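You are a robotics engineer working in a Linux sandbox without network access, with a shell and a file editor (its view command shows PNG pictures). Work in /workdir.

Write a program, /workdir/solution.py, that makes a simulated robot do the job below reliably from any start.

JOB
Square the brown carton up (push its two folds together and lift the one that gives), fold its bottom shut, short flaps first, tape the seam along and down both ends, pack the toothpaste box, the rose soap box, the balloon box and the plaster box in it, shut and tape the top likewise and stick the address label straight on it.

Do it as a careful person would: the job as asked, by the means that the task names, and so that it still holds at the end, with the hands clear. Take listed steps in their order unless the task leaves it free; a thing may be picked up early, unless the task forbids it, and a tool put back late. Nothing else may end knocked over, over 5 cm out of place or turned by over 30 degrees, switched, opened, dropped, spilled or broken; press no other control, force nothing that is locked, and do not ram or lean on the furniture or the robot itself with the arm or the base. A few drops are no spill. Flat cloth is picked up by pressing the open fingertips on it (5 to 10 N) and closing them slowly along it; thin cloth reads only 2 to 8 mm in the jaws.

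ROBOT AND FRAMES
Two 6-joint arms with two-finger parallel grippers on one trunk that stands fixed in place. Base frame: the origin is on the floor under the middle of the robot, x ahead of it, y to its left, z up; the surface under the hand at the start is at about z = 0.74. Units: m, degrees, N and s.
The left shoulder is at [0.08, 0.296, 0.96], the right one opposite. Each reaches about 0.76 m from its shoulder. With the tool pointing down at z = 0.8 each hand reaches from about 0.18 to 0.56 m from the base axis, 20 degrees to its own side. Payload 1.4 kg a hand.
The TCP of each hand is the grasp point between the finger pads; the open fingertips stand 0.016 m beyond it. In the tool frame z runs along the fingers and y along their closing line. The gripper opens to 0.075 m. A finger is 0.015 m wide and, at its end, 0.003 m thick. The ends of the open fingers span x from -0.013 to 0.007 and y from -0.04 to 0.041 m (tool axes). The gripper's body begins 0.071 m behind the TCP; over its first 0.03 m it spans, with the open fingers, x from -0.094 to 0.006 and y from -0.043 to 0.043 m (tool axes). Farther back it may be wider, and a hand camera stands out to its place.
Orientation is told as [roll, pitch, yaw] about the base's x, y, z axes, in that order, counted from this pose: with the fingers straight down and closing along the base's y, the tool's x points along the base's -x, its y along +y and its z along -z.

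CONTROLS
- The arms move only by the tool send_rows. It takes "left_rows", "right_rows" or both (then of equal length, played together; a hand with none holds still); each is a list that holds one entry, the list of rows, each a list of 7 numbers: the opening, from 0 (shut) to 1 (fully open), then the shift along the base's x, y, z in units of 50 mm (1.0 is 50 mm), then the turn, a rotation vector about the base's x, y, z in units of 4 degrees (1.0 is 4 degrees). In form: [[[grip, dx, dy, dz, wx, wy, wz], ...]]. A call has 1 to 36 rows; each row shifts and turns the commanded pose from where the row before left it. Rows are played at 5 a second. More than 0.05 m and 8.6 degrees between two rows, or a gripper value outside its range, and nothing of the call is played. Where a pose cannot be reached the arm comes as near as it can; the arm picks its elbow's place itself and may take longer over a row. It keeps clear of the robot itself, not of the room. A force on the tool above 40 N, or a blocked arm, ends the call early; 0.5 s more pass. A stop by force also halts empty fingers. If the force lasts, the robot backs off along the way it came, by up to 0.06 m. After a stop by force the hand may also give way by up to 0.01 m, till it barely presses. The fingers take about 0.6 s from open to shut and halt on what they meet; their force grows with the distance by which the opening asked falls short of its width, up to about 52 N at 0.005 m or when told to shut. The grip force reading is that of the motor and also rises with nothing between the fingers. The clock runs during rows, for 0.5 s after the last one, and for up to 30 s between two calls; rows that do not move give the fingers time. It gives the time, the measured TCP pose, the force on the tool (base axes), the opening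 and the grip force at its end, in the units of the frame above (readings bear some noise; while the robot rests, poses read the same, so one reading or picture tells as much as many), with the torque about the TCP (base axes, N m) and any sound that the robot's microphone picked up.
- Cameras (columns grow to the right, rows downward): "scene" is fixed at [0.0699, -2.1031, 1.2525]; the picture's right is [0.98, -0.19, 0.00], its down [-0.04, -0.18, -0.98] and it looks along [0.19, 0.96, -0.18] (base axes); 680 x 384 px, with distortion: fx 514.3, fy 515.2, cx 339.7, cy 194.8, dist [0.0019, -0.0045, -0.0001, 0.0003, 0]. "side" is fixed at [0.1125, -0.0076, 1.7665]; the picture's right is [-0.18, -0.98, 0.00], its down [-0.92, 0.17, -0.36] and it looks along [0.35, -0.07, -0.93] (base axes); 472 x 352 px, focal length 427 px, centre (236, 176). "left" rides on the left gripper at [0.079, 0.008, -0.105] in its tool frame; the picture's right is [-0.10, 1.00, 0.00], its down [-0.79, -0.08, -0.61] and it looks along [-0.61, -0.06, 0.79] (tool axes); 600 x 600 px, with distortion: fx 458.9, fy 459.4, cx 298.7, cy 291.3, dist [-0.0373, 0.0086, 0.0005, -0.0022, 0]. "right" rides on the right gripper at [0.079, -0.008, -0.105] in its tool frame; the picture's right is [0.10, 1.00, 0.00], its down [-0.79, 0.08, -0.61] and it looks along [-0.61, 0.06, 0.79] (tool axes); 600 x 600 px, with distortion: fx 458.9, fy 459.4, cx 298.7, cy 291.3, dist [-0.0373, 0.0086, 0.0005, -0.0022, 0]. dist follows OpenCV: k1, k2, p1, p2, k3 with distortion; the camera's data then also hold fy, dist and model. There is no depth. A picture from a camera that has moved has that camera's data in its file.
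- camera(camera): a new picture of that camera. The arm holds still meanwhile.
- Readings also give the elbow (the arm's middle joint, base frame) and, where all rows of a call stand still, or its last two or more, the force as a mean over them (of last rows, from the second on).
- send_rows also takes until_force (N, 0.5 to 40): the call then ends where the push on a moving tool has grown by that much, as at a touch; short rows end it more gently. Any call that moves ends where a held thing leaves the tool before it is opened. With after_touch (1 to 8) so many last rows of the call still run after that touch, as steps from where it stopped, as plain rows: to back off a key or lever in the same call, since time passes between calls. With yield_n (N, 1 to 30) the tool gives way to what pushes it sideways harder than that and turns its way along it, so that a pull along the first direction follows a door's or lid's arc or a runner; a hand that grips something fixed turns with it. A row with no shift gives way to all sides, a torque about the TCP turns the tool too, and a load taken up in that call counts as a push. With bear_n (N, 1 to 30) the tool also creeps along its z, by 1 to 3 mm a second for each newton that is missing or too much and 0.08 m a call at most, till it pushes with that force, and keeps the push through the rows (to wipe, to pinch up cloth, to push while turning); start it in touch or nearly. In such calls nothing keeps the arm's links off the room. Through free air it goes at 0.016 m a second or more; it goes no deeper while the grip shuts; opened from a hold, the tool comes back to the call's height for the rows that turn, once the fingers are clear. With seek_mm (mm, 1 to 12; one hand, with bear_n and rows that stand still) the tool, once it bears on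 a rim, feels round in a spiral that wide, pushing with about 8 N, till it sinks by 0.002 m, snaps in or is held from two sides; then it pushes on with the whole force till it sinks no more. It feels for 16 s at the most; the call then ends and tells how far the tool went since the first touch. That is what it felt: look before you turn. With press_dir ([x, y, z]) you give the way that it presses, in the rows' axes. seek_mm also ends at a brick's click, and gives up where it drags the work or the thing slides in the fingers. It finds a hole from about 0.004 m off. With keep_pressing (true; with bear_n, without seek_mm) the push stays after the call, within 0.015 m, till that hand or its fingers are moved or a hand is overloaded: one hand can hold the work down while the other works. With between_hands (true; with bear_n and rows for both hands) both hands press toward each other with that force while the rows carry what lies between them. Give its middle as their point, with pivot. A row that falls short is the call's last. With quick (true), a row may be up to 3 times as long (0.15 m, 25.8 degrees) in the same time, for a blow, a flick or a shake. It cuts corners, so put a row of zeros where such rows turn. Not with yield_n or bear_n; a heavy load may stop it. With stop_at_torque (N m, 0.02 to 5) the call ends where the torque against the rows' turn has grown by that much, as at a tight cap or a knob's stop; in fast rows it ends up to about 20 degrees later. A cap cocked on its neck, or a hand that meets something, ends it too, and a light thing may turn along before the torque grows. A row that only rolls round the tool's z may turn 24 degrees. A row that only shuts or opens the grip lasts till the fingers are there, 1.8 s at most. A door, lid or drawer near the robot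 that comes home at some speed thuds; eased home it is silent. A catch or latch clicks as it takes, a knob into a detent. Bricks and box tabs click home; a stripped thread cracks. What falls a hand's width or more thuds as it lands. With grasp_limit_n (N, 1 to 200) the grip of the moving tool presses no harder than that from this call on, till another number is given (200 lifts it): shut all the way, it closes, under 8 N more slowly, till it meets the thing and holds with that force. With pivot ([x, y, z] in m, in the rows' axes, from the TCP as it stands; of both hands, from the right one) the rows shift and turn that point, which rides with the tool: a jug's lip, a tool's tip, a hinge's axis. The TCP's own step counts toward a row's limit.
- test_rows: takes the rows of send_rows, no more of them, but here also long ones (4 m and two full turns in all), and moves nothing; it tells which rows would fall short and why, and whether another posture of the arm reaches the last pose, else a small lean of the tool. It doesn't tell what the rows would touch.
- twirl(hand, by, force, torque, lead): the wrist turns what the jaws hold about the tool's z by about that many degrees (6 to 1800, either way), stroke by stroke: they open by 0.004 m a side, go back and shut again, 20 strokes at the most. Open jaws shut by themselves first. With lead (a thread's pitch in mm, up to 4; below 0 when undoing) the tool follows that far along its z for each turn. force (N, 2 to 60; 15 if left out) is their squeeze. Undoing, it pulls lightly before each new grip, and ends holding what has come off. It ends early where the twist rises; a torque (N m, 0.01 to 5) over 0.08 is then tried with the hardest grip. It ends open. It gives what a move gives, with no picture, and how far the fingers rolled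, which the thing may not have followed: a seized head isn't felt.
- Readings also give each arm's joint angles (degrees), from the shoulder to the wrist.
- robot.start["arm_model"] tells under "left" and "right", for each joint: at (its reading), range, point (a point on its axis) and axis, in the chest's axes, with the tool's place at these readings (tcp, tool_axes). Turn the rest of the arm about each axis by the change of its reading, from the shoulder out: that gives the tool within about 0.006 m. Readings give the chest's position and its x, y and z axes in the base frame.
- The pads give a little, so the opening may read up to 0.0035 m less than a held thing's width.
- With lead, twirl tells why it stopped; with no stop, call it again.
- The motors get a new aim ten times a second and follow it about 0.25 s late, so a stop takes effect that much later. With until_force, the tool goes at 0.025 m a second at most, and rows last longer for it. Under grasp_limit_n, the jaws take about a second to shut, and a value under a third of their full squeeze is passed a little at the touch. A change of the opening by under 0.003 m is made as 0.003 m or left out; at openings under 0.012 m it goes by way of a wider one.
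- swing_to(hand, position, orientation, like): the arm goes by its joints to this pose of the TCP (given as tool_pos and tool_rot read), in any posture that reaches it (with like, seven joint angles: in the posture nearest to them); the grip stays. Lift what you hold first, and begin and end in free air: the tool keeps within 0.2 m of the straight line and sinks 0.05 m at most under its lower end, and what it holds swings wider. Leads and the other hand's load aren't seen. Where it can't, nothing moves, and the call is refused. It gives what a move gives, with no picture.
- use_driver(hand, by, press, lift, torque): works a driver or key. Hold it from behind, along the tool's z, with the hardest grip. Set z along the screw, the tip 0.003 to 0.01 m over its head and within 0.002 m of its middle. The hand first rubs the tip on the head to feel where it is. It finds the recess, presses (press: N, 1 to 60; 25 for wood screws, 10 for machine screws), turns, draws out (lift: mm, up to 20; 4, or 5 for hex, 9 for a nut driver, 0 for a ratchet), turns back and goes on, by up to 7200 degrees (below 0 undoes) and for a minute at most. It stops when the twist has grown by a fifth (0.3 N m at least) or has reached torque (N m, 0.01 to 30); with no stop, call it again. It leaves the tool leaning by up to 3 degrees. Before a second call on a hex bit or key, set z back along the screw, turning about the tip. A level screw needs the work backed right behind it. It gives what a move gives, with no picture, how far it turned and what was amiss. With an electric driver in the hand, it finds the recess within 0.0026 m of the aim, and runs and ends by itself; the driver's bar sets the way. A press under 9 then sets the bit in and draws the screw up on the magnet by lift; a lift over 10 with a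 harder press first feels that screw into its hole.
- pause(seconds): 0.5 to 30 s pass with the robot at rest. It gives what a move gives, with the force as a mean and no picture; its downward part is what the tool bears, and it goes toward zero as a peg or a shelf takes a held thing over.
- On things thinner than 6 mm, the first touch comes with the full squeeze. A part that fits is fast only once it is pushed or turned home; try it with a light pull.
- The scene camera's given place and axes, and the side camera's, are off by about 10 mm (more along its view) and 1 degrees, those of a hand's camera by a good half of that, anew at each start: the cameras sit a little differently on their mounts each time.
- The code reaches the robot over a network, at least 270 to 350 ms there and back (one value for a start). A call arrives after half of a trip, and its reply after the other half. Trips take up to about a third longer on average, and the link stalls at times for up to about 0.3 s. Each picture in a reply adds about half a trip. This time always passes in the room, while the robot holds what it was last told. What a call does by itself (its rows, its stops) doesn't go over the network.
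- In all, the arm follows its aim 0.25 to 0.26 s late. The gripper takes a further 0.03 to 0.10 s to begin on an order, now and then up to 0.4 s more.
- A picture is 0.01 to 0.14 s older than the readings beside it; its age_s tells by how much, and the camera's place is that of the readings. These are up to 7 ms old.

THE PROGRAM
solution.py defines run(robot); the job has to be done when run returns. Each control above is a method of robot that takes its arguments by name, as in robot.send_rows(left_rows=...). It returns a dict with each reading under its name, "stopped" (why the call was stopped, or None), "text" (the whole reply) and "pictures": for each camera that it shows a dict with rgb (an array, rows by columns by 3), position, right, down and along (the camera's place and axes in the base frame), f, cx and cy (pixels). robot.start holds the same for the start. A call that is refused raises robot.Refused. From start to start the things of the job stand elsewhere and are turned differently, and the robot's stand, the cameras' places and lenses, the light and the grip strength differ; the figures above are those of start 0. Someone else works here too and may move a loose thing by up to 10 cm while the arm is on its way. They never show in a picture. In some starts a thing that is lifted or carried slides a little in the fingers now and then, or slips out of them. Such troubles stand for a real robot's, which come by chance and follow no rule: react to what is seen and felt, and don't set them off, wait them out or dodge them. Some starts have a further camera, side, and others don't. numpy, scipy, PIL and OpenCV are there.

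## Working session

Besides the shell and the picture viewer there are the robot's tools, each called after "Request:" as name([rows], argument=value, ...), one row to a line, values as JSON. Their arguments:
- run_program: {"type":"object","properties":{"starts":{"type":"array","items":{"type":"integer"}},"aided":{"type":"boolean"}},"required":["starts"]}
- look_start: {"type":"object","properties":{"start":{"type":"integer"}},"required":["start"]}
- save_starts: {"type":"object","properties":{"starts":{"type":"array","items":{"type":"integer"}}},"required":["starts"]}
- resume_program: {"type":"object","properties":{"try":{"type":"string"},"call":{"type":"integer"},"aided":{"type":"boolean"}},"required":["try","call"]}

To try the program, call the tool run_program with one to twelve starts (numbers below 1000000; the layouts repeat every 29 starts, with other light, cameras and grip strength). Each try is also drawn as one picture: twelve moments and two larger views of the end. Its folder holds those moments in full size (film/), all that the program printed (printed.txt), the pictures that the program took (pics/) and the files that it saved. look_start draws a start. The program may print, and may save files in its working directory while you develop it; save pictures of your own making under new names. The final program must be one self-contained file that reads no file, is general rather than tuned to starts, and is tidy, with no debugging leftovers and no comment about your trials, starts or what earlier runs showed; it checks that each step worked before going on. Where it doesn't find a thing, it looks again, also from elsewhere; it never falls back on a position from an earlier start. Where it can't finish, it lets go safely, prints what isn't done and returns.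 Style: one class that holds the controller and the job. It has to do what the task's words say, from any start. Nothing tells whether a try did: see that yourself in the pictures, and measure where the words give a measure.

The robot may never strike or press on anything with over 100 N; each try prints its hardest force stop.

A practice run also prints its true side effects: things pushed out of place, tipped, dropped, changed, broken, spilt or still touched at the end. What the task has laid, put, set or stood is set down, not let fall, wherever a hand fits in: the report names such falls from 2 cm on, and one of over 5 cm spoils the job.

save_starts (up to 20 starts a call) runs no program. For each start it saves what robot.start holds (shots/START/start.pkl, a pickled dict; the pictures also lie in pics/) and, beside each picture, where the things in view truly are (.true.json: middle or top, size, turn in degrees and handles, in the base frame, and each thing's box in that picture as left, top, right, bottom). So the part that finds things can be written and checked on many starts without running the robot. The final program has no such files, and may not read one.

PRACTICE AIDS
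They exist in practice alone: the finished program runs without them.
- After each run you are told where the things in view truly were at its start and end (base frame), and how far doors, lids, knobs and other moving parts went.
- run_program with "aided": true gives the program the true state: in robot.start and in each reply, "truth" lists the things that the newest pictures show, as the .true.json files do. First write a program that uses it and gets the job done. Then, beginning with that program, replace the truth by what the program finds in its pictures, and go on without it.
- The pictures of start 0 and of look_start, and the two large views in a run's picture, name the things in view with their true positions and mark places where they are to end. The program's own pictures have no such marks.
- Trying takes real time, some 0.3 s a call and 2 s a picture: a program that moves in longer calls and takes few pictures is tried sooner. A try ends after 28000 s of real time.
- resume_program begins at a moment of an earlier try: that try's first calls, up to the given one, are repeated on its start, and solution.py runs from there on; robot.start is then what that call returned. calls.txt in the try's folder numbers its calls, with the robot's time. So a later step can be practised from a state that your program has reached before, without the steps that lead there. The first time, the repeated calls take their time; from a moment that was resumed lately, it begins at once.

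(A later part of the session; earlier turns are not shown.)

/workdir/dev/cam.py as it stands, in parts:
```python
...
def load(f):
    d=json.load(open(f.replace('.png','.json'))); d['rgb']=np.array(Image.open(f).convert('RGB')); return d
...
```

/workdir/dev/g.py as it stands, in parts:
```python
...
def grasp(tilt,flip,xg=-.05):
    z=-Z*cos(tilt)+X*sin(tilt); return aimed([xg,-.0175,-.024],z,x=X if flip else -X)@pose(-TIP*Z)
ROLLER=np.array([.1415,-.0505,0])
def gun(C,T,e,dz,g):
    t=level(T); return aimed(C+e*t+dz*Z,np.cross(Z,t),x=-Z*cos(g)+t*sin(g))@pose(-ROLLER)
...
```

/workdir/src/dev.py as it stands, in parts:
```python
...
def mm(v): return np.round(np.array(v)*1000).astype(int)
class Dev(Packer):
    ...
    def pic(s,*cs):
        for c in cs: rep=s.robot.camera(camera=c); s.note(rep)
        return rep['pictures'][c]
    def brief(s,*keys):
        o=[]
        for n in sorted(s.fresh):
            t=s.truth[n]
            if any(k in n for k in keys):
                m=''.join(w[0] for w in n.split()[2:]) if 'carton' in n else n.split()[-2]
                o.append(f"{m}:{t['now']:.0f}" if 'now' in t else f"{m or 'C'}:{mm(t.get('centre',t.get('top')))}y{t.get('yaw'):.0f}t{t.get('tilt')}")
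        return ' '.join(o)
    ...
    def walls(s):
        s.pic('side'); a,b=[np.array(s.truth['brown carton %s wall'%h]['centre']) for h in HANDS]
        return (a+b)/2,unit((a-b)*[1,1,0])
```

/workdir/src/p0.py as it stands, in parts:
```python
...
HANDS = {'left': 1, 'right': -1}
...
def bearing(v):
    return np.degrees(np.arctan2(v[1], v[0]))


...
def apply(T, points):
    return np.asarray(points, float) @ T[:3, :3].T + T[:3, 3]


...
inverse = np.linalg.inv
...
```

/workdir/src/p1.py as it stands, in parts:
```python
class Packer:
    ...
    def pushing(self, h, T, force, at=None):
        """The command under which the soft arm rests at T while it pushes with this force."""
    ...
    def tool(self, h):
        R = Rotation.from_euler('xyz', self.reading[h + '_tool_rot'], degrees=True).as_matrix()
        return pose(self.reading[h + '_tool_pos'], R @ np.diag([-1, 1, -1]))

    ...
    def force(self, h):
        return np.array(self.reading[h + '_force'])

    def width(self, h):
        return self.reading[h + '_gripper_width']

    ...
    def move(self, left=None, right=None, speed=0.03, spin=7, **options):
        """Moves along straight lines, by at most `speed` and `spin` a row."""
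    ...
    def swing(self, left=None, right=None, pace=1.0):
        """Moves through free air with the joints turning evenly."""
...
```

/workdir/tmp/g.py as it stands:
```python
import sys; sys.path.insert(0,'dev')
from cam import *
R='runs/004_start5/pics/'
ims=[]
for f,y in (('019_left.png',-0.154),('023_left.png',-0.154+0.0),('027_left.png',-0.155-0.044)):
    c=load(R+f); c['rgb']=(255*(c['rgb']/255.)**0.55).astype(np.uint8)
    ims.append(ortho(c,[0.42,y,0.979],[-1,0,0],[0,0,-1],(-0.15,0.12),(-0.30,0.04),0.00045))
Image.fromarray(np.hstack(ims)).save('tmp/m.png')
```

```bash
cd /workdir && cat src/p0.py src/p1.py src/dev.py mk.sh rs.py
```

```text
"""Erects, packs, tapes and labels a carton with two arms.

Poses are 4 x 4 matrices in the base frame; lengths are in metres and angles in degrees.
"""
import itertools

import cv2
import numpy as np
from scipy.optimize import least_squares
from scipy.spatial.transform import Rotation

X, Y, Z = np.eye(3)
HANDS = {'left': 1, 'right': -1}
TABLE = 0.74
TIP = 0.016
JOINT_RANGE = np.array([[-148, 173], [-88, 118], [2, 175], [-88, 88], [2, 178], [-118, 118]], float)
JOINT_STIFFNESS = np.array([300, 400, 400, 14, 12, 11.0])


def cos(a):
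    return np.cos(np.radians(a))


def sin(a):
    return np.sin(np.radians(a))


def unit(v):
    return np.asarray(v, float) / np.linalg.norm(v)


def level(a):
    """The level unit vector with bearing a."""
    return np.array([cos(a), sin(a), 0.0])


def bearing(v):
    return np.degrees(np.arctan2(v[1], v[0]))


def wrap(a, period=360):
    return (a + period / 2) % period - period / 2


def pose(p=(0, 0, 0), R=np.eye(3)):
    T = np.eye(4)
    T[:3, :3], T[:3, 3] = R, p
    return T


def turn(axis, a, about=(0, 0, 0)):
    """The rotation by a about an axis through a point."""
    R = Rotation.from_rotvec(unit(axis) * a, degrees=True).as_matrix()
    return pose(about - R @ np.asarray(about, float), R)


def aimed(p, z, x=None, y=None):
    """The pose at p with this z axis and its x or y axis as near as may be to the one given."""
    z = unit(z)
    x = unit(np.cross(y, z) if x is None else x - z * (x @ z))
    return pose(p, np.column_stack([x, np.cross(z, x), z]))


def apply(T, points):
    return np.asarray(points, float) @ T[:3, :3].T + T[:3, 3]


def step(A, B):
    """Shift and rotation vector that lead from pose A to pose B."""
    return B[:3, 3] - A[:3, 3], Rotation.from_matrix(B[:3, :3] @ A[:3, :3].T).as_rotvec(degrees=True)


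def blend(A, B, k):
    shift, spin = step(A, B)
    return pose(A[:3, 3] + k * shift, Rotation.from_rotvec(k * spin, degrees=True).as_matrix() @ A[:3, :3])


inverse = np.linalg.inv


class Failed(Exception):
    """A step of the job could not be done."""


class Packer:
    def __init__(self, robot):
        self.robot = robot
        self.reading = robot.start
        self.aim = {h: self.tool(h) for h in HANDS}
        self.opening = {h: min(1.0, self.width(h) / 0.075) for h in HANDS}

    # ---------------------------------------------------------------- kinematics

    @staticmethod
    def joints(h, T):
        """Joint angles for a tool pose, and their least margin to the limits (negative: out of reach)."""
        side = HANDS[h]
        x, z = T[:3, 0], T[:3, 2]
        wrist = T[:3, 3] - 0.1664 * z - 0.044 * x - (0.06, 0.3 * side, 0.96)
        out = unit(wrist * (1, 1, 0))
        across = np.array([-out[1], out[0], 0])
        pitch = wrap(np.degrees(np.arctan2(z @ out, z[2])) - 90) + 90
        r, up = wrist @ out - 0.02 - 0.074 * sin(pitch), wrist[2] - 0.074 * cos(pitch)
        bend = np.degrees(np.arccos(np.clip((r * r + up * up - 0.264 ** 2 - 0.2522 ** 2) / (2 * 0.264 * 0.2522), -1, 1)))
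        shoulder = np.degrees(np.arctan2(r, up) - np.arctan2(0.2522 * sin(bend), 0.264 + 0.2522 * cos(bend)))
        elbow = bend + 13.76
        x0 = cos(pitch) * out - sin(pitch) * Z
        q = np.array([-side * bearing(out), shoulder, elbow, pitch - shoulder - elbow,
                      90 + side * np.degrees(np.arcsin(np.clip(z @ across, -1, 1))),
                      -side * np.degrees(np.arctan2(np.linalg.det([z, x0, x]), x @ x0))])
        stretch = bend - 12 - 1000 * max(0, np.hypot(r, up) - 0.5162)
        return q, min((q - JOINT_RANGE[:, 0]).min(), (JOINT_RANGE[:, 1] - q).min(), stretch)

    @staticmethod
    def chain(h, q):
        """Tool pose, points on the six joint axes and those axes, for joint angles q."""
        side = HANDS[h]
        out = level(-side * q[0])
        across = np.array([-out[1], out[0], 0])
        link = lambda a: sin(a) * out + cos(a) * Z
        base = np.array([0.06, 0.3 * side, 0.96])
        shoulder = base + 0.02 * out
        elbow = shoulder + 0.264 * link(q[1])
        forearm = elbow + 0.2522 * link(q[1] + q[2] - 13.76)
        ahead, x0 = link(q[1] + q[2] + q[3]), link(q[1] + q[2] + q[3] + 90)
        wrist = forearm + 0.074 * ahead
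        z = sin(q[4]) * ahead - side * cos(q[4]) * across
        x = cos(q[5]) * x0 - side * sin(q[5]) * np.cross(z, x0)
        return (aimed(wrist + 0.1664 * z + 0.044 * x, z, x=x),
                np.array([base, shoulder, elbow, forearm, wrist, wrist]),
                np.array([-side * Z, across, across, across, -side * x0, -side * z]))

    def margin(self, h, *poses):
        return min(self.joints(h, T)[1] for T in poses)

    def within_reach(self, h, T):
        """T, or the nearest pose that the arm can take; the place counts for more than the orientation."""
        q, margin = self.joints(h, T)
        if margin >= 1.5:
            return T
        low, high = JOINT_RANGE[:, 0] + 1.5, JOINT_RANGE[:, 1] - 1.5
        low[2] = 27.5

        def miss(angles):
            shift, spin = step(self.chain(h, angles)[0], T)
            return np.r_[1500 * shift, spin]
        start = np.clip(q, low + 0.1, high - 0.1)
        return self.chain(h, least_squares(miss, start, bounds=(low, high), max_nfev=25).x)[0]

    def pushing(self, h, T, force, at=None):
        """The command under which the soft arm rests at T while it pushes with this force."""
        T = self.within_reach(h, T)
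        q = self.joints(h, T)[0]
        _, points, axes = self.chain(h, q)
        at = apply(T, TIP * Z) if at is None else at
        torques = np.cross(axes, at - points) @ force
        return self.chain(h, q + np.degrees(torques / JOINT_STIFFNESS))[0]

    # ---------------------------------------------------------------- motion

    def tool(self, h):
        R = Rotation.from_euler('xyz', self.reading[h + '_tool_rot'], degrees=True).as_matrix()
        return pose(self.reading[h + '_tool_pos'], R @ np.diag([-1, 1, -1]))

    def fingertip(self, h):
        return apply(self.tool(h), TIP * Z)

    def force(self, h):
        return np.array(self.reading[h + '_force'])

    def width(self, h):
        return self.reading[h + '_gripper_width']

    def play(self, paths, **options):
        """Sends lists of (pose, opening), one list a hand. Returns whether they were played to their end."""
        for first in range(0, len(next(iter(paths.values()))), 36):
            rows, aims = {}, {}
            for h, path in paths.items():
                aim, rows[h + '_rows'] = self.aim[h], [[]]
                for T, opening in path[first:first + 36]:
                    shift, spin = step(aim, self.within_reach(h, T))
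                    k = min(1, 0.049 / max(np.linalg.norm(shift), 1e-9), 8.5 / max(np.linalg.norm(spin), 1e-9))
                    rows[h + '_rows'][0].append([float(v) for v in (opening, *(k * shift / 0.05), *(k * spin / 4))])
                    aim = pose(aim[:3, 3] + k * shift, Rotation.from_rotvec(k * spin, degrees=True).as_matrix() @ aim[:3, :3])
                aims[h] = aim, opening
            self.reading = self.robot.send_rows(**rows, **options)
            for h, (aim, opening) in aims.items():
                lost = self.reading['stopped'] or h + ' hand out of reach' in self.reading['text']
                self.aim[h], self.opening[h] = self.tool(h) if lost else aim, opening
            if self.reading['stopped']:
                return False
        return True

    def legs(self, goals):
        """The goals of the hands (a pose, a (pose, opening) or a list of such), leg by leg."""
        goals = {h: g if isinstance(g, list) else [g] for h, g in goals.items() if g is not None}
        now = {h: (self.aim[h], self.opening[h]) for h in goals}
        for i in range(max(map(len, goals.values()))):
            leg = {}
            for h, way in goals.items():
                goal = way[min(i, len(way) - 1)]
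                T, opening = goal if isinstance(goal, tuple) else (goal, now[h][1])
                leg[h], now[h] = (now[h][0], T, opening), (T, opening)
            yield leg

    def move(self, left=None, right=None, speed=0.03, spin=7, **options):
        """Moves along straight lines, by at most `speed` and `spin` a row."""
        paths = {}
        for leg in self.legs({'left': left, 'right': right}):
            n = int(np.ceil(max(max(np.linalg.norm(d) / limit for d, limit in zip(step(A, B), (speed, spin)))
                                for A, B, _ in leg.values()) - 1e-6)) or 1
            for h, (A, B, opening) in leg.items():
                paths.setdefault(h, []).extend((blend(A, B, i / n), opening) for i in range(1, n + 1))
        return self.play(paths, **options)

    def swing(self, left=None, right=None, pace=1.0):
        """Moves through free air with the joints turning evenly."""
        paths = {}
        for leg in self.legs({'left': left, 'right': right}):
            ends = {h: [self.joints(h, self.within_reach(h, T))[0] for T in (A, B)] for h, (A, B, _) in leg.items()}
            between = lambda h, k: self.chain(h, ends[h][0] + k * (ends[h][1] - ends[h][0]))[0]
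            n = max(np.linalg.norm(d) / limit for h in leg for k in np.arange(0, 1, 0.1)
                    for d, limit in zip(step(between(h, k), between(h, k + 0.1)), (0.004, 0.8)))
            n = int(np.ceil(n / pace)) or 1
            for h in leg:
                paths.setdefault(h, []).extend((between(h, i / n), leg[h][2]) for i in range(1, n + 1))
        done = self.play(paths)
        for h in paths:
            self.aim[h] = self.tool(h)
        return done

    def set_jaws(self, h, opening, **options):
        self.play({h: [(self.aim[h], opening)] * 2}, **options)


import re, pickle
RESUME=''
def rp(T): return np.round(Rotation.from_matrix(T[:3,:3]@np.diag([-1,1,-1])).as_euler('xyz',degrees=True)).astype(int)
def mm(v): return np.round(np.array(v)*1000).astype(int)
class Dev(Packer):
    def __init__(s,robot):
        s.truth={}; s.fresh=[]; s.note(robot.start); s.ncall=0
        super().__init__(robot); s.log=[]
        if RESUME and robot.start['clock']>1:
            st=pickle.loads(bytes.fromhex(RESUME)); t=dict(s.truth); s.__dict__.update(st); s.truth.update(t)
    def save(s):
        with open('state.pkl','ab') as f: pickle.dump((s.reading['clock'],{k:v for k,v in s.__dict__.items() if k not in ('robot','reading','log','fresh')}),f)
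    def note(s,rep):
        if rep.get('truth') is not None:
            for t in rep['truth']: s.truth[t['name']]=t
            s.fresh=[t['name'] for t in rep['truth']]
    def play(s,paths,**kw):
        for h,P in paths.items():
            m,T=min(((s.joints(h,T)[1],T) for T,_ in P),key=lambda a:a[0])
            if m<-2: print(f"  !! {s.reading['clock']:.0f}s reach {h} {m:.0f}",mm(T[:3,3]),np.round(s.joints(h,T)[0]).astype(int))
        ok=super().play(paths,**kw); rep=s.reading; s.note(rep); s.save()
        if rep['stopped'] and 'as much as was asked' not in rep['stopped']: print(f"   STOP {rep['clock']:.0f}s",rep['stopped'][:110])
        for l in rep['text'].split('\n'):
            if l and not re.match(r"(stops so|clock|left_|right_|chest|left joints|right joints|stopped)",l): print(f"   >> {rep['clock']:.0f}s",l[:200])
        return ok
    def pic(s,*cs):
        for c in cs: rep=s.robot.camera(camera=c); s.note(rep)
        return rep['pictures'][c]
    def brief(s,*keys):
        o=[]
        for n in sorted(s.fresh):
            t=s.truth[n]
            if any(k in n for k in keys):
                m=''.join(w[0] for w in n.split()[2:]) if 'carton' in n else n.split()[-2]
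                o.append(f"{m}:{t['now']:.0f}" if 'now' in t else f"{m or 'C'}:{mm(t.get('centre',t.get('top')))}y{t.get('yaw'):.0f}t{t.get('tilt')}")
        return ' '.join(o)
    def at(s,h): return f"{h[0]} tip{mm(s.fingertip(h))} F{np.round(s.force(h)).astype(int)} w{s.width(h)*1000:.0f}"
    def walls(s):
        s.pic('side'); a,b=[np.array(s.truth['brown carton %s wall'%h]['centre']) for h in HANDS]
        return (a+b)/2,unit((a-b)*[1,1,0])
#!/bin/bash
# ./mk.sh dev/eN.py ... : program parts + dev layer + experiment;  ./mk.sh final : the finished program
cd /workdir
if [ "$1" = final ]; then cat src/p[0-9]*.py src/run.py > solution.py; else cat src/p[0-9]*.py src/dev.py "$@" > solution.py; fi
python3 -m py_compile solution.py
#!/usr/bin/env python3
# ./rs.py TRY CALL : after mk.sh, embeds the Dev state (aims, truth, attributes) of that moment in solution.py
import sys,pickle
tr,call=sys.argv[1],int(sys.argv[2])
t=[float(l.split()[1]) for l in open(f'/workdir/runs/{tr}/calls.txt') if l.split()[0]==str(call)][0]
best=None
with open(f'/workdir/runs/{tr}/state.pkl','rb') as f:
    try:
        while True:
            c,st=pickle.load(f)
            if c<=t+.06: best=c,st
    except EOFError: pass
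s=open('/workdir/solution.py').read().replace("RESUME=''","RESUME='%s'"%pickle.dumps(best[1]).hex()); open('/workdir/solution.py','w').write(s); print('state at',best[0],'for',t)
```

```bash
cd /workdir && cat dev/st4.py dev/g.py dev/e20.py dev/e19.py; tail -5 runs/043_start3/calls.txt
```

```text
def both(f): return {h:f(h) for h in HANDS}
def close(c,C,u):
    f=np.cross(u,Z)
    def rep(t,*cs): c.pic('side',*cs); print(t,c.at('left'),c.at('right'),c.brief('bottom flap','inside'))
    def flap(out,half,high,al,r):
        d=Z*cos(al)-out*sin(al); n=out*cos(al)+Z*sin(al)
        return C+half*out+high*Z+r*d,d,n
    def S(h,al,lam=None,lift=0,F=4):
        out=u*HANDS[h]; p,d,n=flap(out,.1215,.047,al,np.interp(al,[-25,0,90],[.065,.06,.052])); lam=lam or np.interp(al,[0,60,90,135],[45,42,36,28]); p=p+.005*n+.03*f+lift*Z
        T=aimed(p,-Z*cos(lam)-out*sin(lam)+.3*f,x=out)@pose(-TIP*Z)
        return c.pushing(h,T,-n*np.interp(al,[-5,10],[0,F]))
    w=level(np.clip(102,bearing(u)-12,bearing(u)+12))
    def B(e,z,lam=37):
        p=C+e*w+(.049+z)*Z-.008*f; return turn(w,-10,p)@aimed(p,w*sin(lam)-Z*cos(lam),x=w)@pose(-TIP*Z)
    c.swing(**both(lambda h: (S(h,-25,lift=.06),0)))
    c.move(**both(lambda h: [S(h,a) for a in (-20,0,20,40,60,80,100,115,130)]),speed=.012,spin=5); rep('shorts')
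    c.move(left=[S('left',115,F=2),S('left',102,50,F=2)],right=[S('right',115,F=2),S('right',102,F=1),S('right',75,F=0),S('right',45,F=0),pose(-.03*u+.07*Z)@S('right',45,F=0)],speed=.012)
    c.swing(right=B(-.04,.13)); rep('turned')
    c.move(right=[B(.03,.09),B(.046,.06)]); c.move(right=[B(.046,.03),B(.052,-.012)],speed=.01); rep('bridge')
    SL=lambda al,lift: S('left',al,50,lift,0)
    def pinch(al,r=.055,e=.086,lam=62,back=0,F=0):
        p,d,n=flap(f,.0865,.051,al,r); p=p+e*u
        T=aimed(p,-d*cos(lam)-u*sin(lam),x=u)@pose(-(TIP+back)*Z)
        return c.pushing('left',T,-F*Z-.3*F*f)
    c.move(left=[SL(85,.02),pose(.08*u+.04*Z)@SL(85,.02),(pinch(0,back=.07),.65),pinch(0)],speed=.02); rep('fork')
    c.set_jaws('left',0,grasp_limit_n=20)
    c.move(left=[pinch(0,F=6),pinch(15,F=8),pinch(32,F=7),pinch(47,F=7)],speed=.008,spin=4); rep('lean')
    def R(al,r=.07,e=.06,lift=0,F=None):
        p,d,n=flap(-f,.0865,.051,al,r); p=p+.004*n+e*u+lift*Z
        T=aimed(p,-Z*cos(33)+w*sin(33)+.3*f,x=w)@pose(-TIP*Z)
        return c.pushing('right',T,-n*(np.interp(al,[-5,10,90],[0,.3,.42])/r if F is None else F))
    def L(al,roll,gap,r=.06,e=.086,F=None,lam=58,back=0):
        p,d,n=flap(f,.0865,.051,al,r); p=p+.003*n+e*u
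        up=Z*cos(roll)-f*sin(roll); side=f*cos(roll)+Z*sin(roll)
        T=aimed(p-gap/2*side,-up*cos(lam)-u*sin(lam),x=u)@pose(-TIP*Z)
        return c.pushing('left',T,-n*(.45/r if F is None else F)-back*f),gap/.075
    c.move(right=[B(.035,.02),B(-.03,.115),R(-22,e=0,lift=.05),R(-22,e=.04),R(-3,e=.05)],speed=.02); rep('out')
    c.move(left=[L(49,42,.012),L(53,20,.025),L(58,5,.032)],right=R(5),speed=.008,spin=4); rep('far1')
    c.move(left=[L(58,5,.032,back=1)]*3+[L(58,5,.032)],right=[R(20),R(35),R(50,e=.05),R(65,.065,.03),R(78,.06,.01),R(90,.055,-.01,F=10)],speed=.008); rep('near')
    c.move(left=[L(65,0,.045),L(80,0,.056),L(90,0,.056,F=16)],speed=.008,spin=4); rep('far')
    c.move(right=R(90,.055,-.08,lift=.08,F=0)); rep('held')
def shift(c,C,u,C1,yaw1):
    def hand(C,u,back=0):
        f=np.cross(u,Z); return aimed(C-.0865*f+.10*Z-.02*u,-Z*cos(30)+u*sin(30),x=-u)@pose(-(TIP+back)*Z)
    c.swing(right=(hand(C,u,.08),.8)); c.move(right=hand(C,u),speed=.015); c.set_jaws('right',0,grasp_limit_n=15)
    C1=np.r_[C1,C[2]]; u1=level(yaw1)
    c.move(right=[hand(C+k*(C1-C),unit(u+k*(u1-u))) for k in (.33,.67,1)],speed=.012,spin=3); c.set_jaws('right',.6); c.move(right=hand(C1,u1,.08))
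def look(c,h,target,d,dist,offs=(12,22,32)):
    d=unit(d); base=aimed(target-dist*d,d,x=unit(np.cross(d,[.1,.9,.3])))
    return max((base@turn(Z,r)@turn(Y,o)@pose(-np.array([.079,.008*HANDS[h],-.105])) for r in range(0,360,15) for o in offs),key=lambda T:c.margin(h,T))
def grasp(tilt,flip,xg=-.05):
    z=-Z*cos(tilt)+X*sin(tilt); return aimed([xg,-.0175,-.024],z,x=X if flip else -X)@pose(-TIP*Z)
ROLLER=np.array([.1415,-.0505,0])
def gun(C,T,e,dz,g):
    t=level(T); return aimed(C+e*t+dz*Z,np.cross(Z,t),x=-Z*cos(g)+t*sin(g))@pose(-ROLLER)
def gunpose(c,G):
    for cam in ('side','right','scene'):
        c.pic(cam)
        if 'blue tape gun' in c.fresh: break
    else: print('gun not seen'); return G
    t=c.truth['blue tape gun']; return pose(t['centre'])@turn(Z,t['yaw'])
def fetch(c):
    G=gunpose(c,pose([.484,-.441,.769])@turn(Z,10)); H=grasp(30,0,-.055); up=lambda z,T: pose(z*Z)@T
    c.swing(right=(up(.12,G@H),.7)); c.move(right=[up(.03,G@H),G@H],speed=.012); c.set_jaws('right',0,grasp_limit_n=200)
    G2=pose([.44,-.45,.769])@turn(Z,82)
    c.move(right=[up(.06,G@H),up(.06,G2@H)],speed=.02,spin=6); c.move(right=up(.002,G2@H),speed=.008); c.set_jaws('right',.7); c.move(right=up(.1,G2@H))
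    G=gunpose(c,G2); H=grasp(0,1)
    c.swing(right=up(.09,G@H)); c.move(right=[up(.03,G@H),G@H],speed=.012); c.set_jaws('right',0)
    c.move(right=up(.15,G@H),speed=.015); c.pic('side'); print(c.brief('gun'),mm(up(.15,G)[:3,3]))
def run(robot):
    c=Dev(robot); C,u=c.walls(); shift(c,C,u,(.455,-.11),103)
    C,u=c.walls(); print(C,bearing(u)); close(c,C,u); fetch(c)
def run(robot):
    c=Dev(robot)
    c.opening['left']=.056/.075
    fetch(c); H=grasp(0,1)
    C,u=c.walls(); C[2]=.929; T=bearing(u); print(C,T)
    def G(e,dz,g,F=(0,0)):
        P=gun(C,T,e,dz,g); return c.pushing('right',P@H,F[0]*u-F[1]*Z,apply(P,ROLLER))
    def rep(tag,*cs):
        P=c.tool('right')@inverse(H); r=apply(P,ROLLER)-C; c.pic('side',*cs)
        print(tag,'e,f,z',mm([r@u,r@np.cross(u,Z),r[2]]),'g',round(np.degrees(np.arctan2(P[:3,0]@u,-P[2,0]))),np.round(c.force('right')),c.brief('gun','inside','front bottom','back bottom'),[n for n in c.fresh if 'tape' in n and 'gun' not in n])
        return r@u,r[2]
    c.swing(right=G(-.19,.0,5),pace=.7); c.move(right=G(-.165,-.05,5)); rep('air','scene')
    c.move(right=G(-.10,-.05,5),until_force=2.5,speed=.004); e,_=rep('touch')
    c.move(right=G(e,-.05,5,(4,0))); robot.pause(seconds=1); rep('press','scene')
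    c.move(right=G(e,-.01,0,(4,0)),speed=.005); rep('edge','scene')
    c.move(right=[G(e+.004,.002,-5,(3,3)),G(e+.012,.004,-10,(1,6)),G(-.09,.004,-20,(1,7))],speed=.004); rep('top','scene')
    c.move(right=G(-.03,.004,-25,(1,7)),speed=.005); rep('mid','scene','left')
    c.move(right=G(-.03,.04,-25),speed=.005); rep('lift','scene','left')
90 182.6 s send_rows
91 185.0 s send_rows
92 186.6 s send_rows
93 189.5 s send_rows
94 189.8 s camera
```

```bash
cd /workdir && ls runs/043_start3 runs/043_start3/pics runs/043_start3/film; cat runs/043_start3/printed.txt; cat dev/e12.py dev/st.py
```

```text
runs/043_start3:
calls.txt
film
film.png
pics
printed.txt
solution.py
state.pkl

runs/043_start3/film:
00_82s.png
01_87s.png
02_92s.png
03_107s.png
04_118s.png
05_128s.png
06_137s.png
07_146s.png
08_155s.png
09_171s.png
10_183s.png
11_190s.png

runs/043_start3/pics:
063_side.json
063_side.png
064_side.json
064_side.png
074_side.json
074_side.png
078_side.json
078_side.png
082_side.json
082_side.png
085_side.json
085_side.png
088_side.json
088_side.png
092_side.json
092_side.png
094_side.json
094_side.png
097_side.json
097_side.png
099_side.json
099_side.png
102_side.json
102_side.png
104_side.json
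104_side.png
105_side.json
105_side.png
106_right.json
106_right.png
107_scene.json
107_scene.png
116_side.json
116_side.png
122_side.json
122_side.png
  !! 97s reach right -11 [ 386 -196 1059] [ 10  20  63  99  60 -93]
[ 0.453 -0.109  0.876] 100.85010462979737
shorts l tip[470 -25 897] F[ 2 -3  3] w0 r tip[ 500 -182  895] F[0 2 4] w1 bbf:0 fbf:-1 i:[ 453 -105  921]y-79tNone lbf:130 rbf:124
turned l tip[469 -35 918] F[ 0 -2  1] w0 r tip[ 453 -150 1055] F[-1 -1 -1] w1 bbf:0 fbf:-1 i:[ 453 -105  921]y-79tNone lbf:106 rbf:66
bridge l tip[469 -35 918] F[-1 -2  2] w0 r tip[435 -59 914] F[-2 -2  3] w1 bbf:0 fbf:-1 lbf:106 rbf:103
fork l tip[522  -5 984] F[-3  0 -1] w49 r tip[435 -58 914] F[2 0 4] w1 bbf:0 fbf:-1 lbf:100 rbf:103
lean l tip[480 -15 965] F[1 1 8] w3 r tip[435 -58 914] F[1 0 3] w1 bbf:46 fbf:-1 lbf:100 rbf:102
out l tip[480 -15 964] F[-1  2  7] w3 r tip[353 -78 995] F[-2 -1 -1] w1 bbf:46 fbf:1 i:[ 452 -106  921]y-78tNone lbf:85 rbf:89
far1 l tip[465 -16 963] F[4 0 7] w33 r tip[359 -69 994] F[-4 -2  0] w0 bbf:48 fbf:9 i:[ 446 -104  921]y-80tNone lbf:86 rbf:89
near l tip[454 -20 961] F[3 0 6] w33 r tip[ 424 -124  927] F[0 4 6] w0 bbf:54 fbf:90 i:[ 452 -123  921]y-74tNone lbf:90 rbf:90
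far l tip[439 -20 929] F[ 0  0 14] w56 r tip[ 424 -125  927] F[-1  4  6] w0 bbf:89 fbf:90 i:[ 452 -123  921]y-74tNone lbf:90 rbf:90
held l tip[439 -20 929] F[-1  1 14] w56 r tip[ 442 -194 1011] F[0 0 1] w1 bbf:90 fbf:90 i:[ 454 -123  921]y-74tNone lbf:90 rbf:90
gun not seen
tape:[ 450 -459  908]y75t3 [ 446 -453  919]
def tipup(c,E0,yaw0,E1,yaw1,L,psi=30,th0=20,grip=15):
    def hand(E,yaw,ph,th,d=.06):
        u=level(yaw); f=np.cross(u,Z)
        a=f*cos(ph)-Z*sin(ph); n=Z*cos(ph)+f*sin(ph); e=f*cos(th)-Z*sin(th)
        return aimed(E-L*a+.174*n-d*e,e*cos(psi)+u*sin(psi),y=-np.cross(e,u))
    T=hand(E0,yaw0,0,th0); T[:3,3]=hand(E0,yaw0,0,0)[:3,3]; back=pose(-.05*np.cross(level(yaw0),Z)+.01*Z)@T
    c.swing(right=(pose(.08*Z)@back,1)); c.move(right=[back,T],speed=.015); print(c.at('right'),mm(T[:3,3]))
    c.set_jaws('right',0,grasp_limit_n=grip); c.pic('side'); print('pinch',c.at('right'),c.brief('flap','wall'))
    def at(ph):
        k=np.clip((ph-5)/45,0,1); return hand(E0+(E1-E0)*k,yaw0+(yaw1-yaw0)*k,ph,min(85,max(th0,ph+20)))
    for a in ((5,10,20,30),(40,50),(60,70),(80,90)):
        c.move(right=[at(ph) for ph in a],speed=.015,spin=5); c.pic('side'); print(a[-1],c.at('right'),c.truth['brown carton right wall']['axis'],c.brief('flap','right wall'))
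    c.set_jaws('right',.5); c.move(right=at(90)@pose(-.07*Z)); c.pic('side'); print(c.brief('carton'))
def run(robot):
    c=Dev(robot); C,u=c.walls(); C[2]=.74
    tipup(c,C+.135*np.cross(u,Z),bearing(u),np.array([.42-.088,-.05,.74]),90,.186)
def square(c,robot,top=141):
    c.pic('side')
    t=c.truth['brown carton inside']; u=hv(t['yaw']+180); v=np.cross(u,ez)
    O=np.array(t['top'])+0.045*v; O[2]=0.74
    P=lambda U,V,Z: O+U*u+V*v+Z*ez
    yaw=t['yaw']+90
    def tip(h,p,R,F=0,D=0):
        a,b=loaded(h,p-0.016*R[:,2],R,F*u*(1 if h=='right' else -1)-D*ez,p); return a,b,0
    def zt(h): p,R=c.pose(h); return (p+0.016*R[:,2])[2]-0.74
    RL=lambda r: about(v,-r)@rot(0,-15,yaw); RR=lambda r: about(v,r)@rot(0,-15,yaw)
    rl,rr=20,2
    c.swing(left=tip('left',P(0.135,-0.01,0.10),RL(rl)),right=tip('right',P(-0.305,-0.01,0.10),RR(rr)))
    c.go(left=tip('left',P(0.135,-0.01,0.015),RL(rl)),right=tip('right',P(-0.305,-0.01,0.015),RR(rr)))
    c.go(left=tip('left',P(0.135,-0.01,-0.01),RL(rl)),until_force=5,v=0.003); zl=zt('left')
    c.go(right=tip('right',P(-0.305,-0.01,-0.01),RR(rr)),until_force=5,v=0.003); zr=zt('right'); print(zl,zr)
    c.go(left=tip('left',P(0.126,-0.01,zl),RL(rl),0,0),right=tip('right',P(-0.296,-0.01,zr),RR(rr),0,0),v=0.01)
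    def fold(th,sh,F,D=0):
        r=np.radians(th); a=np.interp(th,[0,85,108],[12,18,42]); d=np.interp(th,[0,45,108,150],[.008,.015,.015,.004])
        return tip('right',P(-0.123-0.17*np.cos(r)-.0035*np.sin(r)-sh-d*np.sin(np.radians(a)),-0.01,zr+.002+0.17*np.sin(r)-d*np.cos(np.radians(a))),RR(14-a),F,D)
    for F in (8,18):
        c.go(left=tip('left',P(0.123,-0.01,zl),RL(rl),F,4),right=tip('right',P(-0.293,-0.01,zr),RR(rr),F,0),v=0.008,w=3,tag=f'F{F}')
    for th,F in ((6,18),(12,16),(20,13),(30,9),(45,6),(60,4),(72,3)):
        c.go(left=tip('left',P(0.123,-0.01,zl),RL(rl),F,3),right=fold(th,0,F,F*np.sin(np.radians(th))*.4),v=0.008,w=3,tag=f'th{th}'); c.tr('right wall','inside')
    lean=lambda th,sh,roll: tip('left',P(0.126-sh-.03/np.tan(np.radians(th)),-0.01,zl+.03),RL(roll),2)
    c.go(left=lean(72,0,rl),v=.005); c.tr('right wall','inside')
    for th,sh,roll in ((75,.05,22),(85,.1,32),(95,.13,40),(108,.14,48)):
        c.go(left=lean(th,sh,roll),right=fold(th,sh,2,1),v=0.008,w=3,tag=f'th{th}'); c.tr('right wall','inside')
    c.pic('side')
    c.go(left=[tip('left',P(0.05,-0.01,zl+0.07),RL(48)),tip('left',P(0.16,-0.01,0.15),RL(20))]); c.tr('right wall','inside')
    for th in (120,132,top):
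        c.go(right=fold(th,sh,0,2),v=0.008,w=3,tag=f'th{th}'); c.tr('right wall','inside')
    c.pic('side')
    c.go(right=[fold(th,sh,0) for th in (120,100,80)],v=0.01); c.tr('right wall','inside')
    c.go(right=tip('right',P(-0.3,-0.01,0.23),RR(0))); c.pic('side'); c.tr('right wall','inside')
SG={'left':1,'right':-1}
def squeeze(h,C,u,th,be,gap,F=0,lift=0):
    """hand pose with the open tips on the end wall; C = point between the hands"""
    f=np.cross(u,ez); t=np.radians(th); b=np.radians(be); e=f*np.cos(t)-ez*np.sin(t); out=u*SG[h]
    z=e*np.cos(b)-out*np.sin(b); R=frame(z,x=-e*np.sin(b)-out*np.cos(b)); p=C+out*(.1235+gap)+.005*R[:,0]*-1
    return (*loaded(h,p-0.016*z,R,-out*F+ez*lift,p),.72)
def both(f): return {h:f(h) for h in SG}
def turn(c,C0,u0,C1,u1,far,low,off=(.02,.025),F=13):
    """quarter turn: the near face comes up. C0, C1: wall centre before and after; far, low: extent of the carton"""
    f0=np.cross(u0,ez); f1=np.cross(u1,ez)
    def way(th,b0,b1):
        out=[]
        for k,lift in [(0,0),(0,.015)]+[(k,.02) for k in (.1,.2,.35,.5,.65,.8,.9)]+[(1,.008),(1,0)]:
            u=unit(u0+(u1-u0)*k); f=np.cross(u,ez); co,si=np.cos(k*np.pi/2),np.sin(k*np.pi/2)
            p=C0+(C1-C0)*k; p[2]=.74+far*si+low*co+lift
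            out.append((p-off[0]*(f*co-ez*si)+off[1]*(ez*co+f*si),u,th+90*k,b0+(b1-b0)*k))
        return out
    m,th,b0,b1=max((min(ik(h,*squeeze(h,*w,g,f)[:2])[1] for h in SG for w,g,f in [(w,0,F) for w in W]+[(W[0],.025,0),(W[-1],.02,0)])-.05*(b0+b1),th,b0,b1) for th in range(8,33,4) for b0 in (35,50) for b1 in (35,50) for W in [way(th,b0,b1)])
    print('turn',m+.05*(b0+b1),th,b0,b1); W=way(th,b0,b1)
    c.swing(**both(lambda h: squeeze(h,W[0][0]+.08*ez,*W[0][1:],.04)))
    c.go(**both(lambda h: squeeze(h,*W[0],.025)))
    c.go(**both(lambda h: [squeeze(h,*W[0],0),squeeze(h,*W[0],0,F)]),v=.008); c.tr('right wall','left wall')
    c.go(**both(lambda h: [squeeze(h,*w,0,F,.5) for w in W[1:6]]),v=.015,w=5); c.pic('side'); c.tr('right wall','left wall','inside')
    c.go(**both(lambda h: [squeeze(h,*w,0,F,.5) for w in W[6:-1]]),v=.015,w=5); c.pic('side'); c.tr('right wall','left wall','inside')
    c.go(**both(lambda h: squeeze(h,*W[-1],0,F)),v=.004); c.tr('right wall','left wall','inside')
    c.go(**both(lambda h: [squeeze(h,*W[-1],0),squeeze(h,*W[-1],.02)]),v=.008)
    c.go(**both(lambda h: squeeze(h,W[-1][0]+.08*ez,u1,th+65,b1,.06))); c.pic('side'); c.tr('carton')
```

View /workdir/runs/043_start3/film.png

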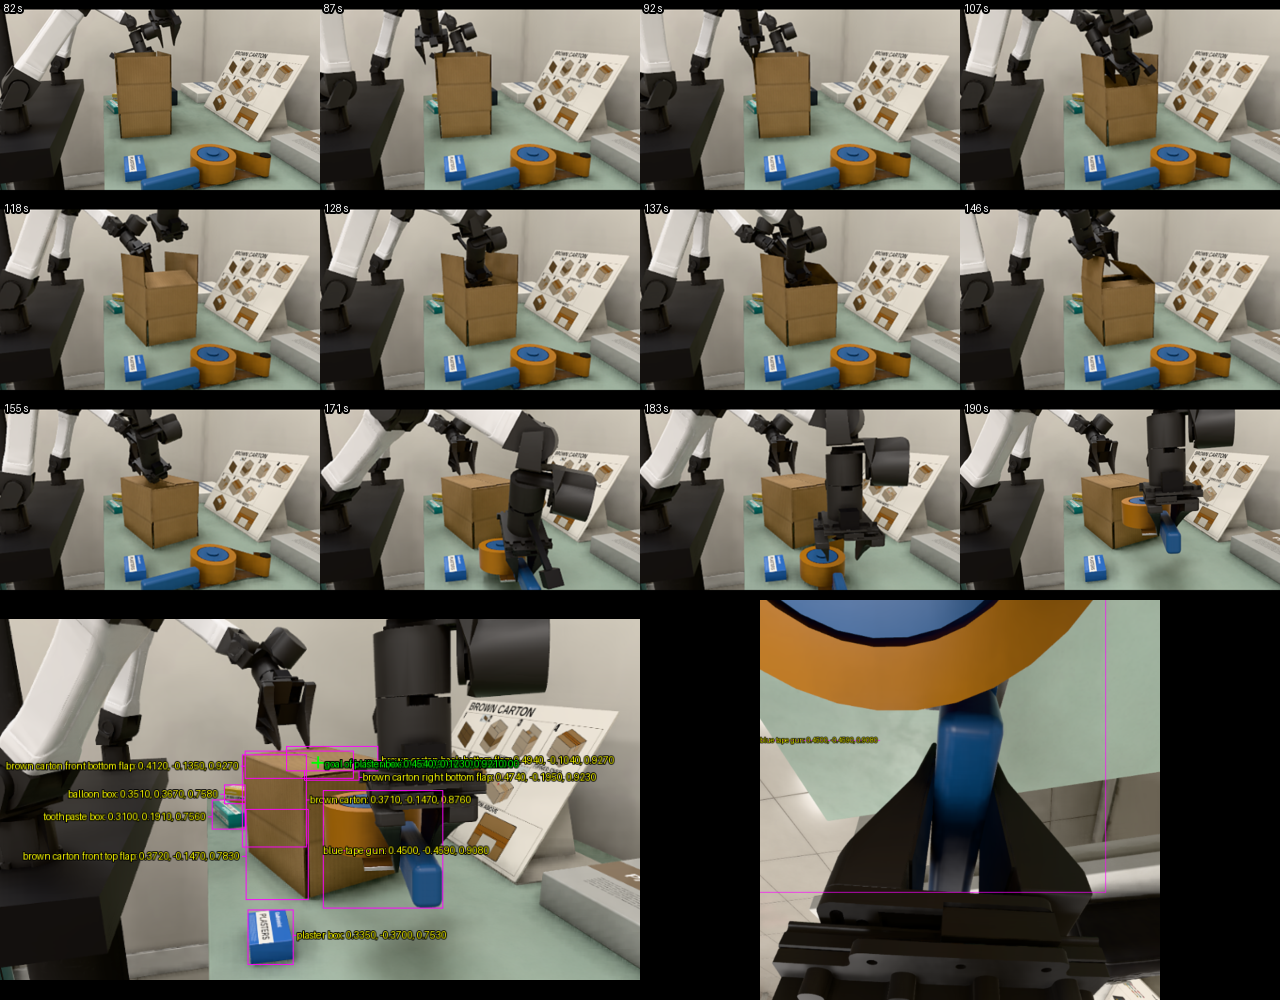

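```bash
cd /workdir && python3 - <<'E'
import re
s=open('src/p1.py').read()
s=s.replace("""        self.opening = {h: min(1.0, self.width(h) / 0.075) for h in HANDS}
""","""        self.opening = {h: min(1.0, self.width(h) / 0.075) for h in HANDS}
        self.load = {h: (0.0, np.zeros(3)) for h in HANDS}
""")
s=s.replace("""    def pushing(self, h, T, force, at=None):
        \"\"\"The command under which the soft arm rests at T while it pushes with this force.\"\"\"""","""    def pushing(self, h, T, force=np.zeros(3), at=None):
        \"\"\"The command under which the soft arm rests at T while it bears its load and pushes with this force.\"\"\"""")
s=s.replace("""        torques = np.cross(axes, at - points) @ force
""","""        weight, centre = self.load[h]
        torques = np.cross(axes, at - points) @ force + np.cross(axes, apply(T, centre) - points) @ (weight * Z)
""")
open('src/p1.py','w').write(s)
E
cat > dev/e21.py <<'E'
def run(robot):
    c=Dev(robot); H=grasp(0,1); c.load['right']=(4.7,apply(inverse(H),[.02,0,0]))
    C,u=c.walls(); C[2]=.929; T=bearing(u); f=np.cross(u,Z); print(C,T)
    def G(e,dz,g,F=(0,0),s=0):
        P=gun(C+s*f,T,e,dz,g); return c.pushing('right',P@H,F[0]*u-F[1]*Z,apply(P,ROLLER))
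    def rep(tag,*cs):
        P=c.tool('right')@inverse(H); r=apply(P,ROLLER)-C; c.pic('side',*cs)
        print(tag,'e,f,z',mm([r@u,r@f,r[2]]),'g',round(np.degrees(np.arctan2(P[:3,0]@u,-P[2,0]))),np.round(c.force('right')),mm(P[:3,3]),c.brief('gun','inside','front bottom','back bottom'),[n for n in c.fresh if 'tape' in n and 'gun' not in n])
        return r@u,r[2]
    c.swing(right=G(-.19,.04,5),pace=.7); c.move(right=G(-.15,.04,5)); rep('hover','scene','left'); print(c.truth['blue tape gun'])
    c.move(right=[G(-.17,.02,5),G(-.165,-.06,5)]); rep('air','scene')
    c.move(right=[G(-.135,-.06,5),G(-.135,-.06,5,(3,0))],speed=.005); rep('press','scene')
    c.move(right=[G(-.135,-.06,5,(3,-3)),G(-.135,-.01,0,(3,-4))],speed=.005); rep('edge','scene')
    c.move(right=[G(-.131,.002,-5,(4,1)),G(-.123,.004,-10,(5,5)),G(-.09,.004,-20,(5,8))],speed=.005); rep('top','scene','left')
    c.move(right=G(-.03,.004,-25,(5,10)),speed=.006); rep('mid','scene','left')
E
./mk.sh dev/g.py dev/e21.py && ./rs.py 043_start3 94
```

```text
state at 189.5 for 189.8
```

Request:
resume_program(try="043_start3", call=94, aided=true)

```text
start 3: the program ran to its end; ended at 223 s after 23 calls; force stops 0; side effects: sa carton back bottom is still touched; sa carton front bottom is still touched; sa gun is still touched; picture: runs/044_start3/film.png
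truly, at the start (base frame, m): toothpaste box middle [0.31, 0.191, 0.756], turned 104.0 degrees; brown carton inside top [0.405, -0.005, 0.828], turned -90.0 degrees; rose soap box middle [0.419, 0.245, 0.755], turned 168.0 degrees; balloon box middle [0.351, 0.367, 0.758], turned 138.0 degrees; plaster box middle [0.335, -0.37, 0.753], turned -93.0 degrees; address label middle [0.535, 0.24, 0.815], turned -90.0 degrees; blue tape gun middle [0.484, -0.441, 0.769], turned 10.0 degrees; brown carton right bottom flap middle [0.36, -0.21, 0.745], turned to -0.0 degrees (shut 90.0, open 0.0); brown carton back bottom flap middle [0.356, -0.175, 0.752], turned to 0.0 degrees (shut 90.0, open 0.0); brown carton right wall middle [0.45, -0.21, 0.745], turned to 2.0 degrees (shut 90.0, open 0.0); brown carton back wall middle [0.45, -0.175, 0.752], turned to 178.0 degrees (shut 90.0, open 0.0); brown carton right top flap middle [0.54, -0.21, 0.745], turned to -0.0 degrees (shut 90.0, open 0.0); brown carton back top flap middle [0.544, -0.175, 0.752], turned to 0.0 degrees (shut 90.0, open 0.0)
truly, at the end (base frame, m): brown carton middle [0.372, -0.146, 0.876], turned -74.0 degrees; toothpaste box middle [0.31, 0.191, 0.756], turned 104.0 degrees; brown carton inside top [0.456, -0.122, 0.921], turned -74.0 degrees; balloon box middle [0.351, 0.367, 0.758], turned 138.0 degrees; plaster box middle [0.335, -0.37, 0.753], turned -93.0 degrees; address label middle [0.535, 0.24, 0.815], turned -90.0 degrees; brown carton left bottom flap middle [0.435, -0.043, 0.923], turned to 90.0 degrees (shut 90.0, open 0.0); brown carton left wall middle [0.421, -0.002, 0.876], turned to 92.1 degrees (shut 90.0, open 0.0); blue tape gun middle [0.446, -0.113, 1.091], turned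 -57.0 degrees; brown carton back bottom flap middle [0.496, -0.104, 0.927], turned to 90.3 degrees (shut 90.0, open 0.0); brown carton front bottom flap middle [0.414, -0.134, 0.927], turned to 90.3 degrees (shut 90.0, open 0.0); brown carton back wall middle [0.537, -0.092, 0.876], turned to 87.9 degrees (shut 90.0, open 0.0); brown carton right bottom flap middle [0.475, -0.195, 0.923], turned to 90.0 degrees (shut 90.0, open 0.0); brown carton back top flap middle [0.539, -0.091, 0.783], turned to -1.6 degrees (shut 90.0, open 0.0); brown carton front top flap middle [0.372, -0.146, 0.783], turned to -0.1 degrees (shut 90.0, open 0.0); brown carton right wall middle [0.489, -0.236, 0.876], turned to 92.1 degrees (shut 90.0, open 0.0)
truly, parts that move: brown carton right bottom flap turns from 90 (shut) to 0 (open) degrees: -0 at the start, -0 to 124.2 on the way, 90 at the end; brown carton back bottom flap turns from 90 (shut) to 0 (open) degrees: 0 at the start, -0.6 to 90.3 on the way, 90.3 at the end; brown carton right wall turns from 90 (shut) to 0 (open) degrees: 2 at the start, 2 to 92.1 on the way, 92.1 at the end; brown carton back wall turns from 90 (shut) to 0 (open) degrees: 178 at the start, 87.9 to 178 on the way, 87.9 at the end; brown carton right top flap turns from 90 (shut) to 0 (open) degrees: -0 at the start, -0 to -0 on the way, 0 at the end; brown carton back top flap turns from 90 (shut) to 0 (open) degrees: 0 at the start, -2.8 to 1.3 on the way, -1.6 at the end; brown carton left wall turns from 90 (shut) to 0 (open) degrees: 87.7 at the start, 87.7 to 92.1 on the way, 92.1 at the end; brown carton left bottom flap turns from 90 (shut) to 0 (open) degrees: 0.1 at the start, 0.1 to 130.5 on the way, 90 at the end
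[ 0.4535 -0.119   0.929 ] 105.97772985884086
hover e,f,z [-157   16   57] g 3 [ 3. -1. -3.] [ 519 -323 1125] tape:[ 508 -319 1127]y52t96 bbf:90 fbf:90 i:[ 454 -123  921]y-74tNone []
{'name': 'blue tape gun', 'centre': [0.508, -0.319, 1.127], 'size': [0.307, 0.125, 0.058], 'yaw': 52.0, 'tilt': 96, 'foot_top_z': [0.968, 1.287], 'handles': [[0.496, -0.311, 1.221]]}
air e,f,z [-173   13  -41] g 3 [-0. -1. -3.] [ 521 -339 1026] tape:[ 510 -336 1029]y51t96 bbf:90 fbf:90 i:[ 454 -123  921]y-74tNone []
press e,f,z [-142   16  -41] g 2 [ 3. -4. -3.] [ 514 -307 1027] tape:[ 503 -306 1030]y45t96 bbf:90 fbf:90 i:[ 454 -120  923]y-74tNone []
edge e,f,z [-119   25   23] g 1 [ 0. -0. -4.] [ 512 -282 1092] tape:[ 500 -278 1094]y34t99 bbf:90 fbf:90 i:[ 455 -122  921]y-74tNone []
   >> 217s heard: rip
top e,f,z [-56   5   8] g -16 [-0. -0. -0.] [ 475 -182 1087] tape:[ 464 -181 1090]y-57t93 bbf:90 fbf:90 i:[ 455 -122  921]y-74tNone []
   >> 222s heard: rip, rip
mid e,f,z [ 2 10  9] g -21 [ 1. -1.  1.] [ 458 -113 1089] tape:[ 446 -113 1091]y-57t94 bbf:90 fbf:90 i:[ 456 -122  921]y-74tNone []
```

```bash
cd /workdir && ls runs/044_start3/pics | grep png | tr '\n' ' '; cat mont.py; ./mont.py 3 500 $(ls runs/044_start3/pics/*scene.png) $(ls runs/044_start3/pics/*left.png)
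```

```text
124_side.png 125_side.png 129_side.png 130_scene.png 131_left.png 133_side.png 134_scene.png 136_side.png 137_scene.png 139_side.png 140_scene.png 142_side.png 143_scene.png 144_left.png 146_side.png 147_scene.png 148_left.png #!/usr/bin/env python3
# usage: mont.py cols size files...  (hand pictures are turned by 180 deg) -> tmp/m.png
import sys
from PIL import Image, ImageDraw
cols=int(sys.argv[1]); size=int(sys.argv[2]); fs=sys.argv[3:]
ims=[]
for f in fs:
    im=Image.open(f).convert('RGB')
    b=f.split('/')[-1]
    if ('_left' in b or '_right' in b) and im.size[0]==im.size[1]: im=im.rotate(180)
    k=size/im.size[0]; im=im.resize((size,int(im.size[1]*k)),Image.LANCZOS)
    ImageDraw.Draw(im).text((3,3),b,fill=(255,0,0)); ims.append(im)
rows=[ims[i:i+cols] for i in range(0,len(ims),cols)]
W=Image.new('RGB',(size*cols,sum(max(i.size[1] for i in r) for r in rows))); y=0
for r in rows:
    for j,im in enumerate(r): W.paste(im,(j*size,y))
    y+=max(i.size[1] for i in r)
W.save('/workdir/tmp/m.png')
```

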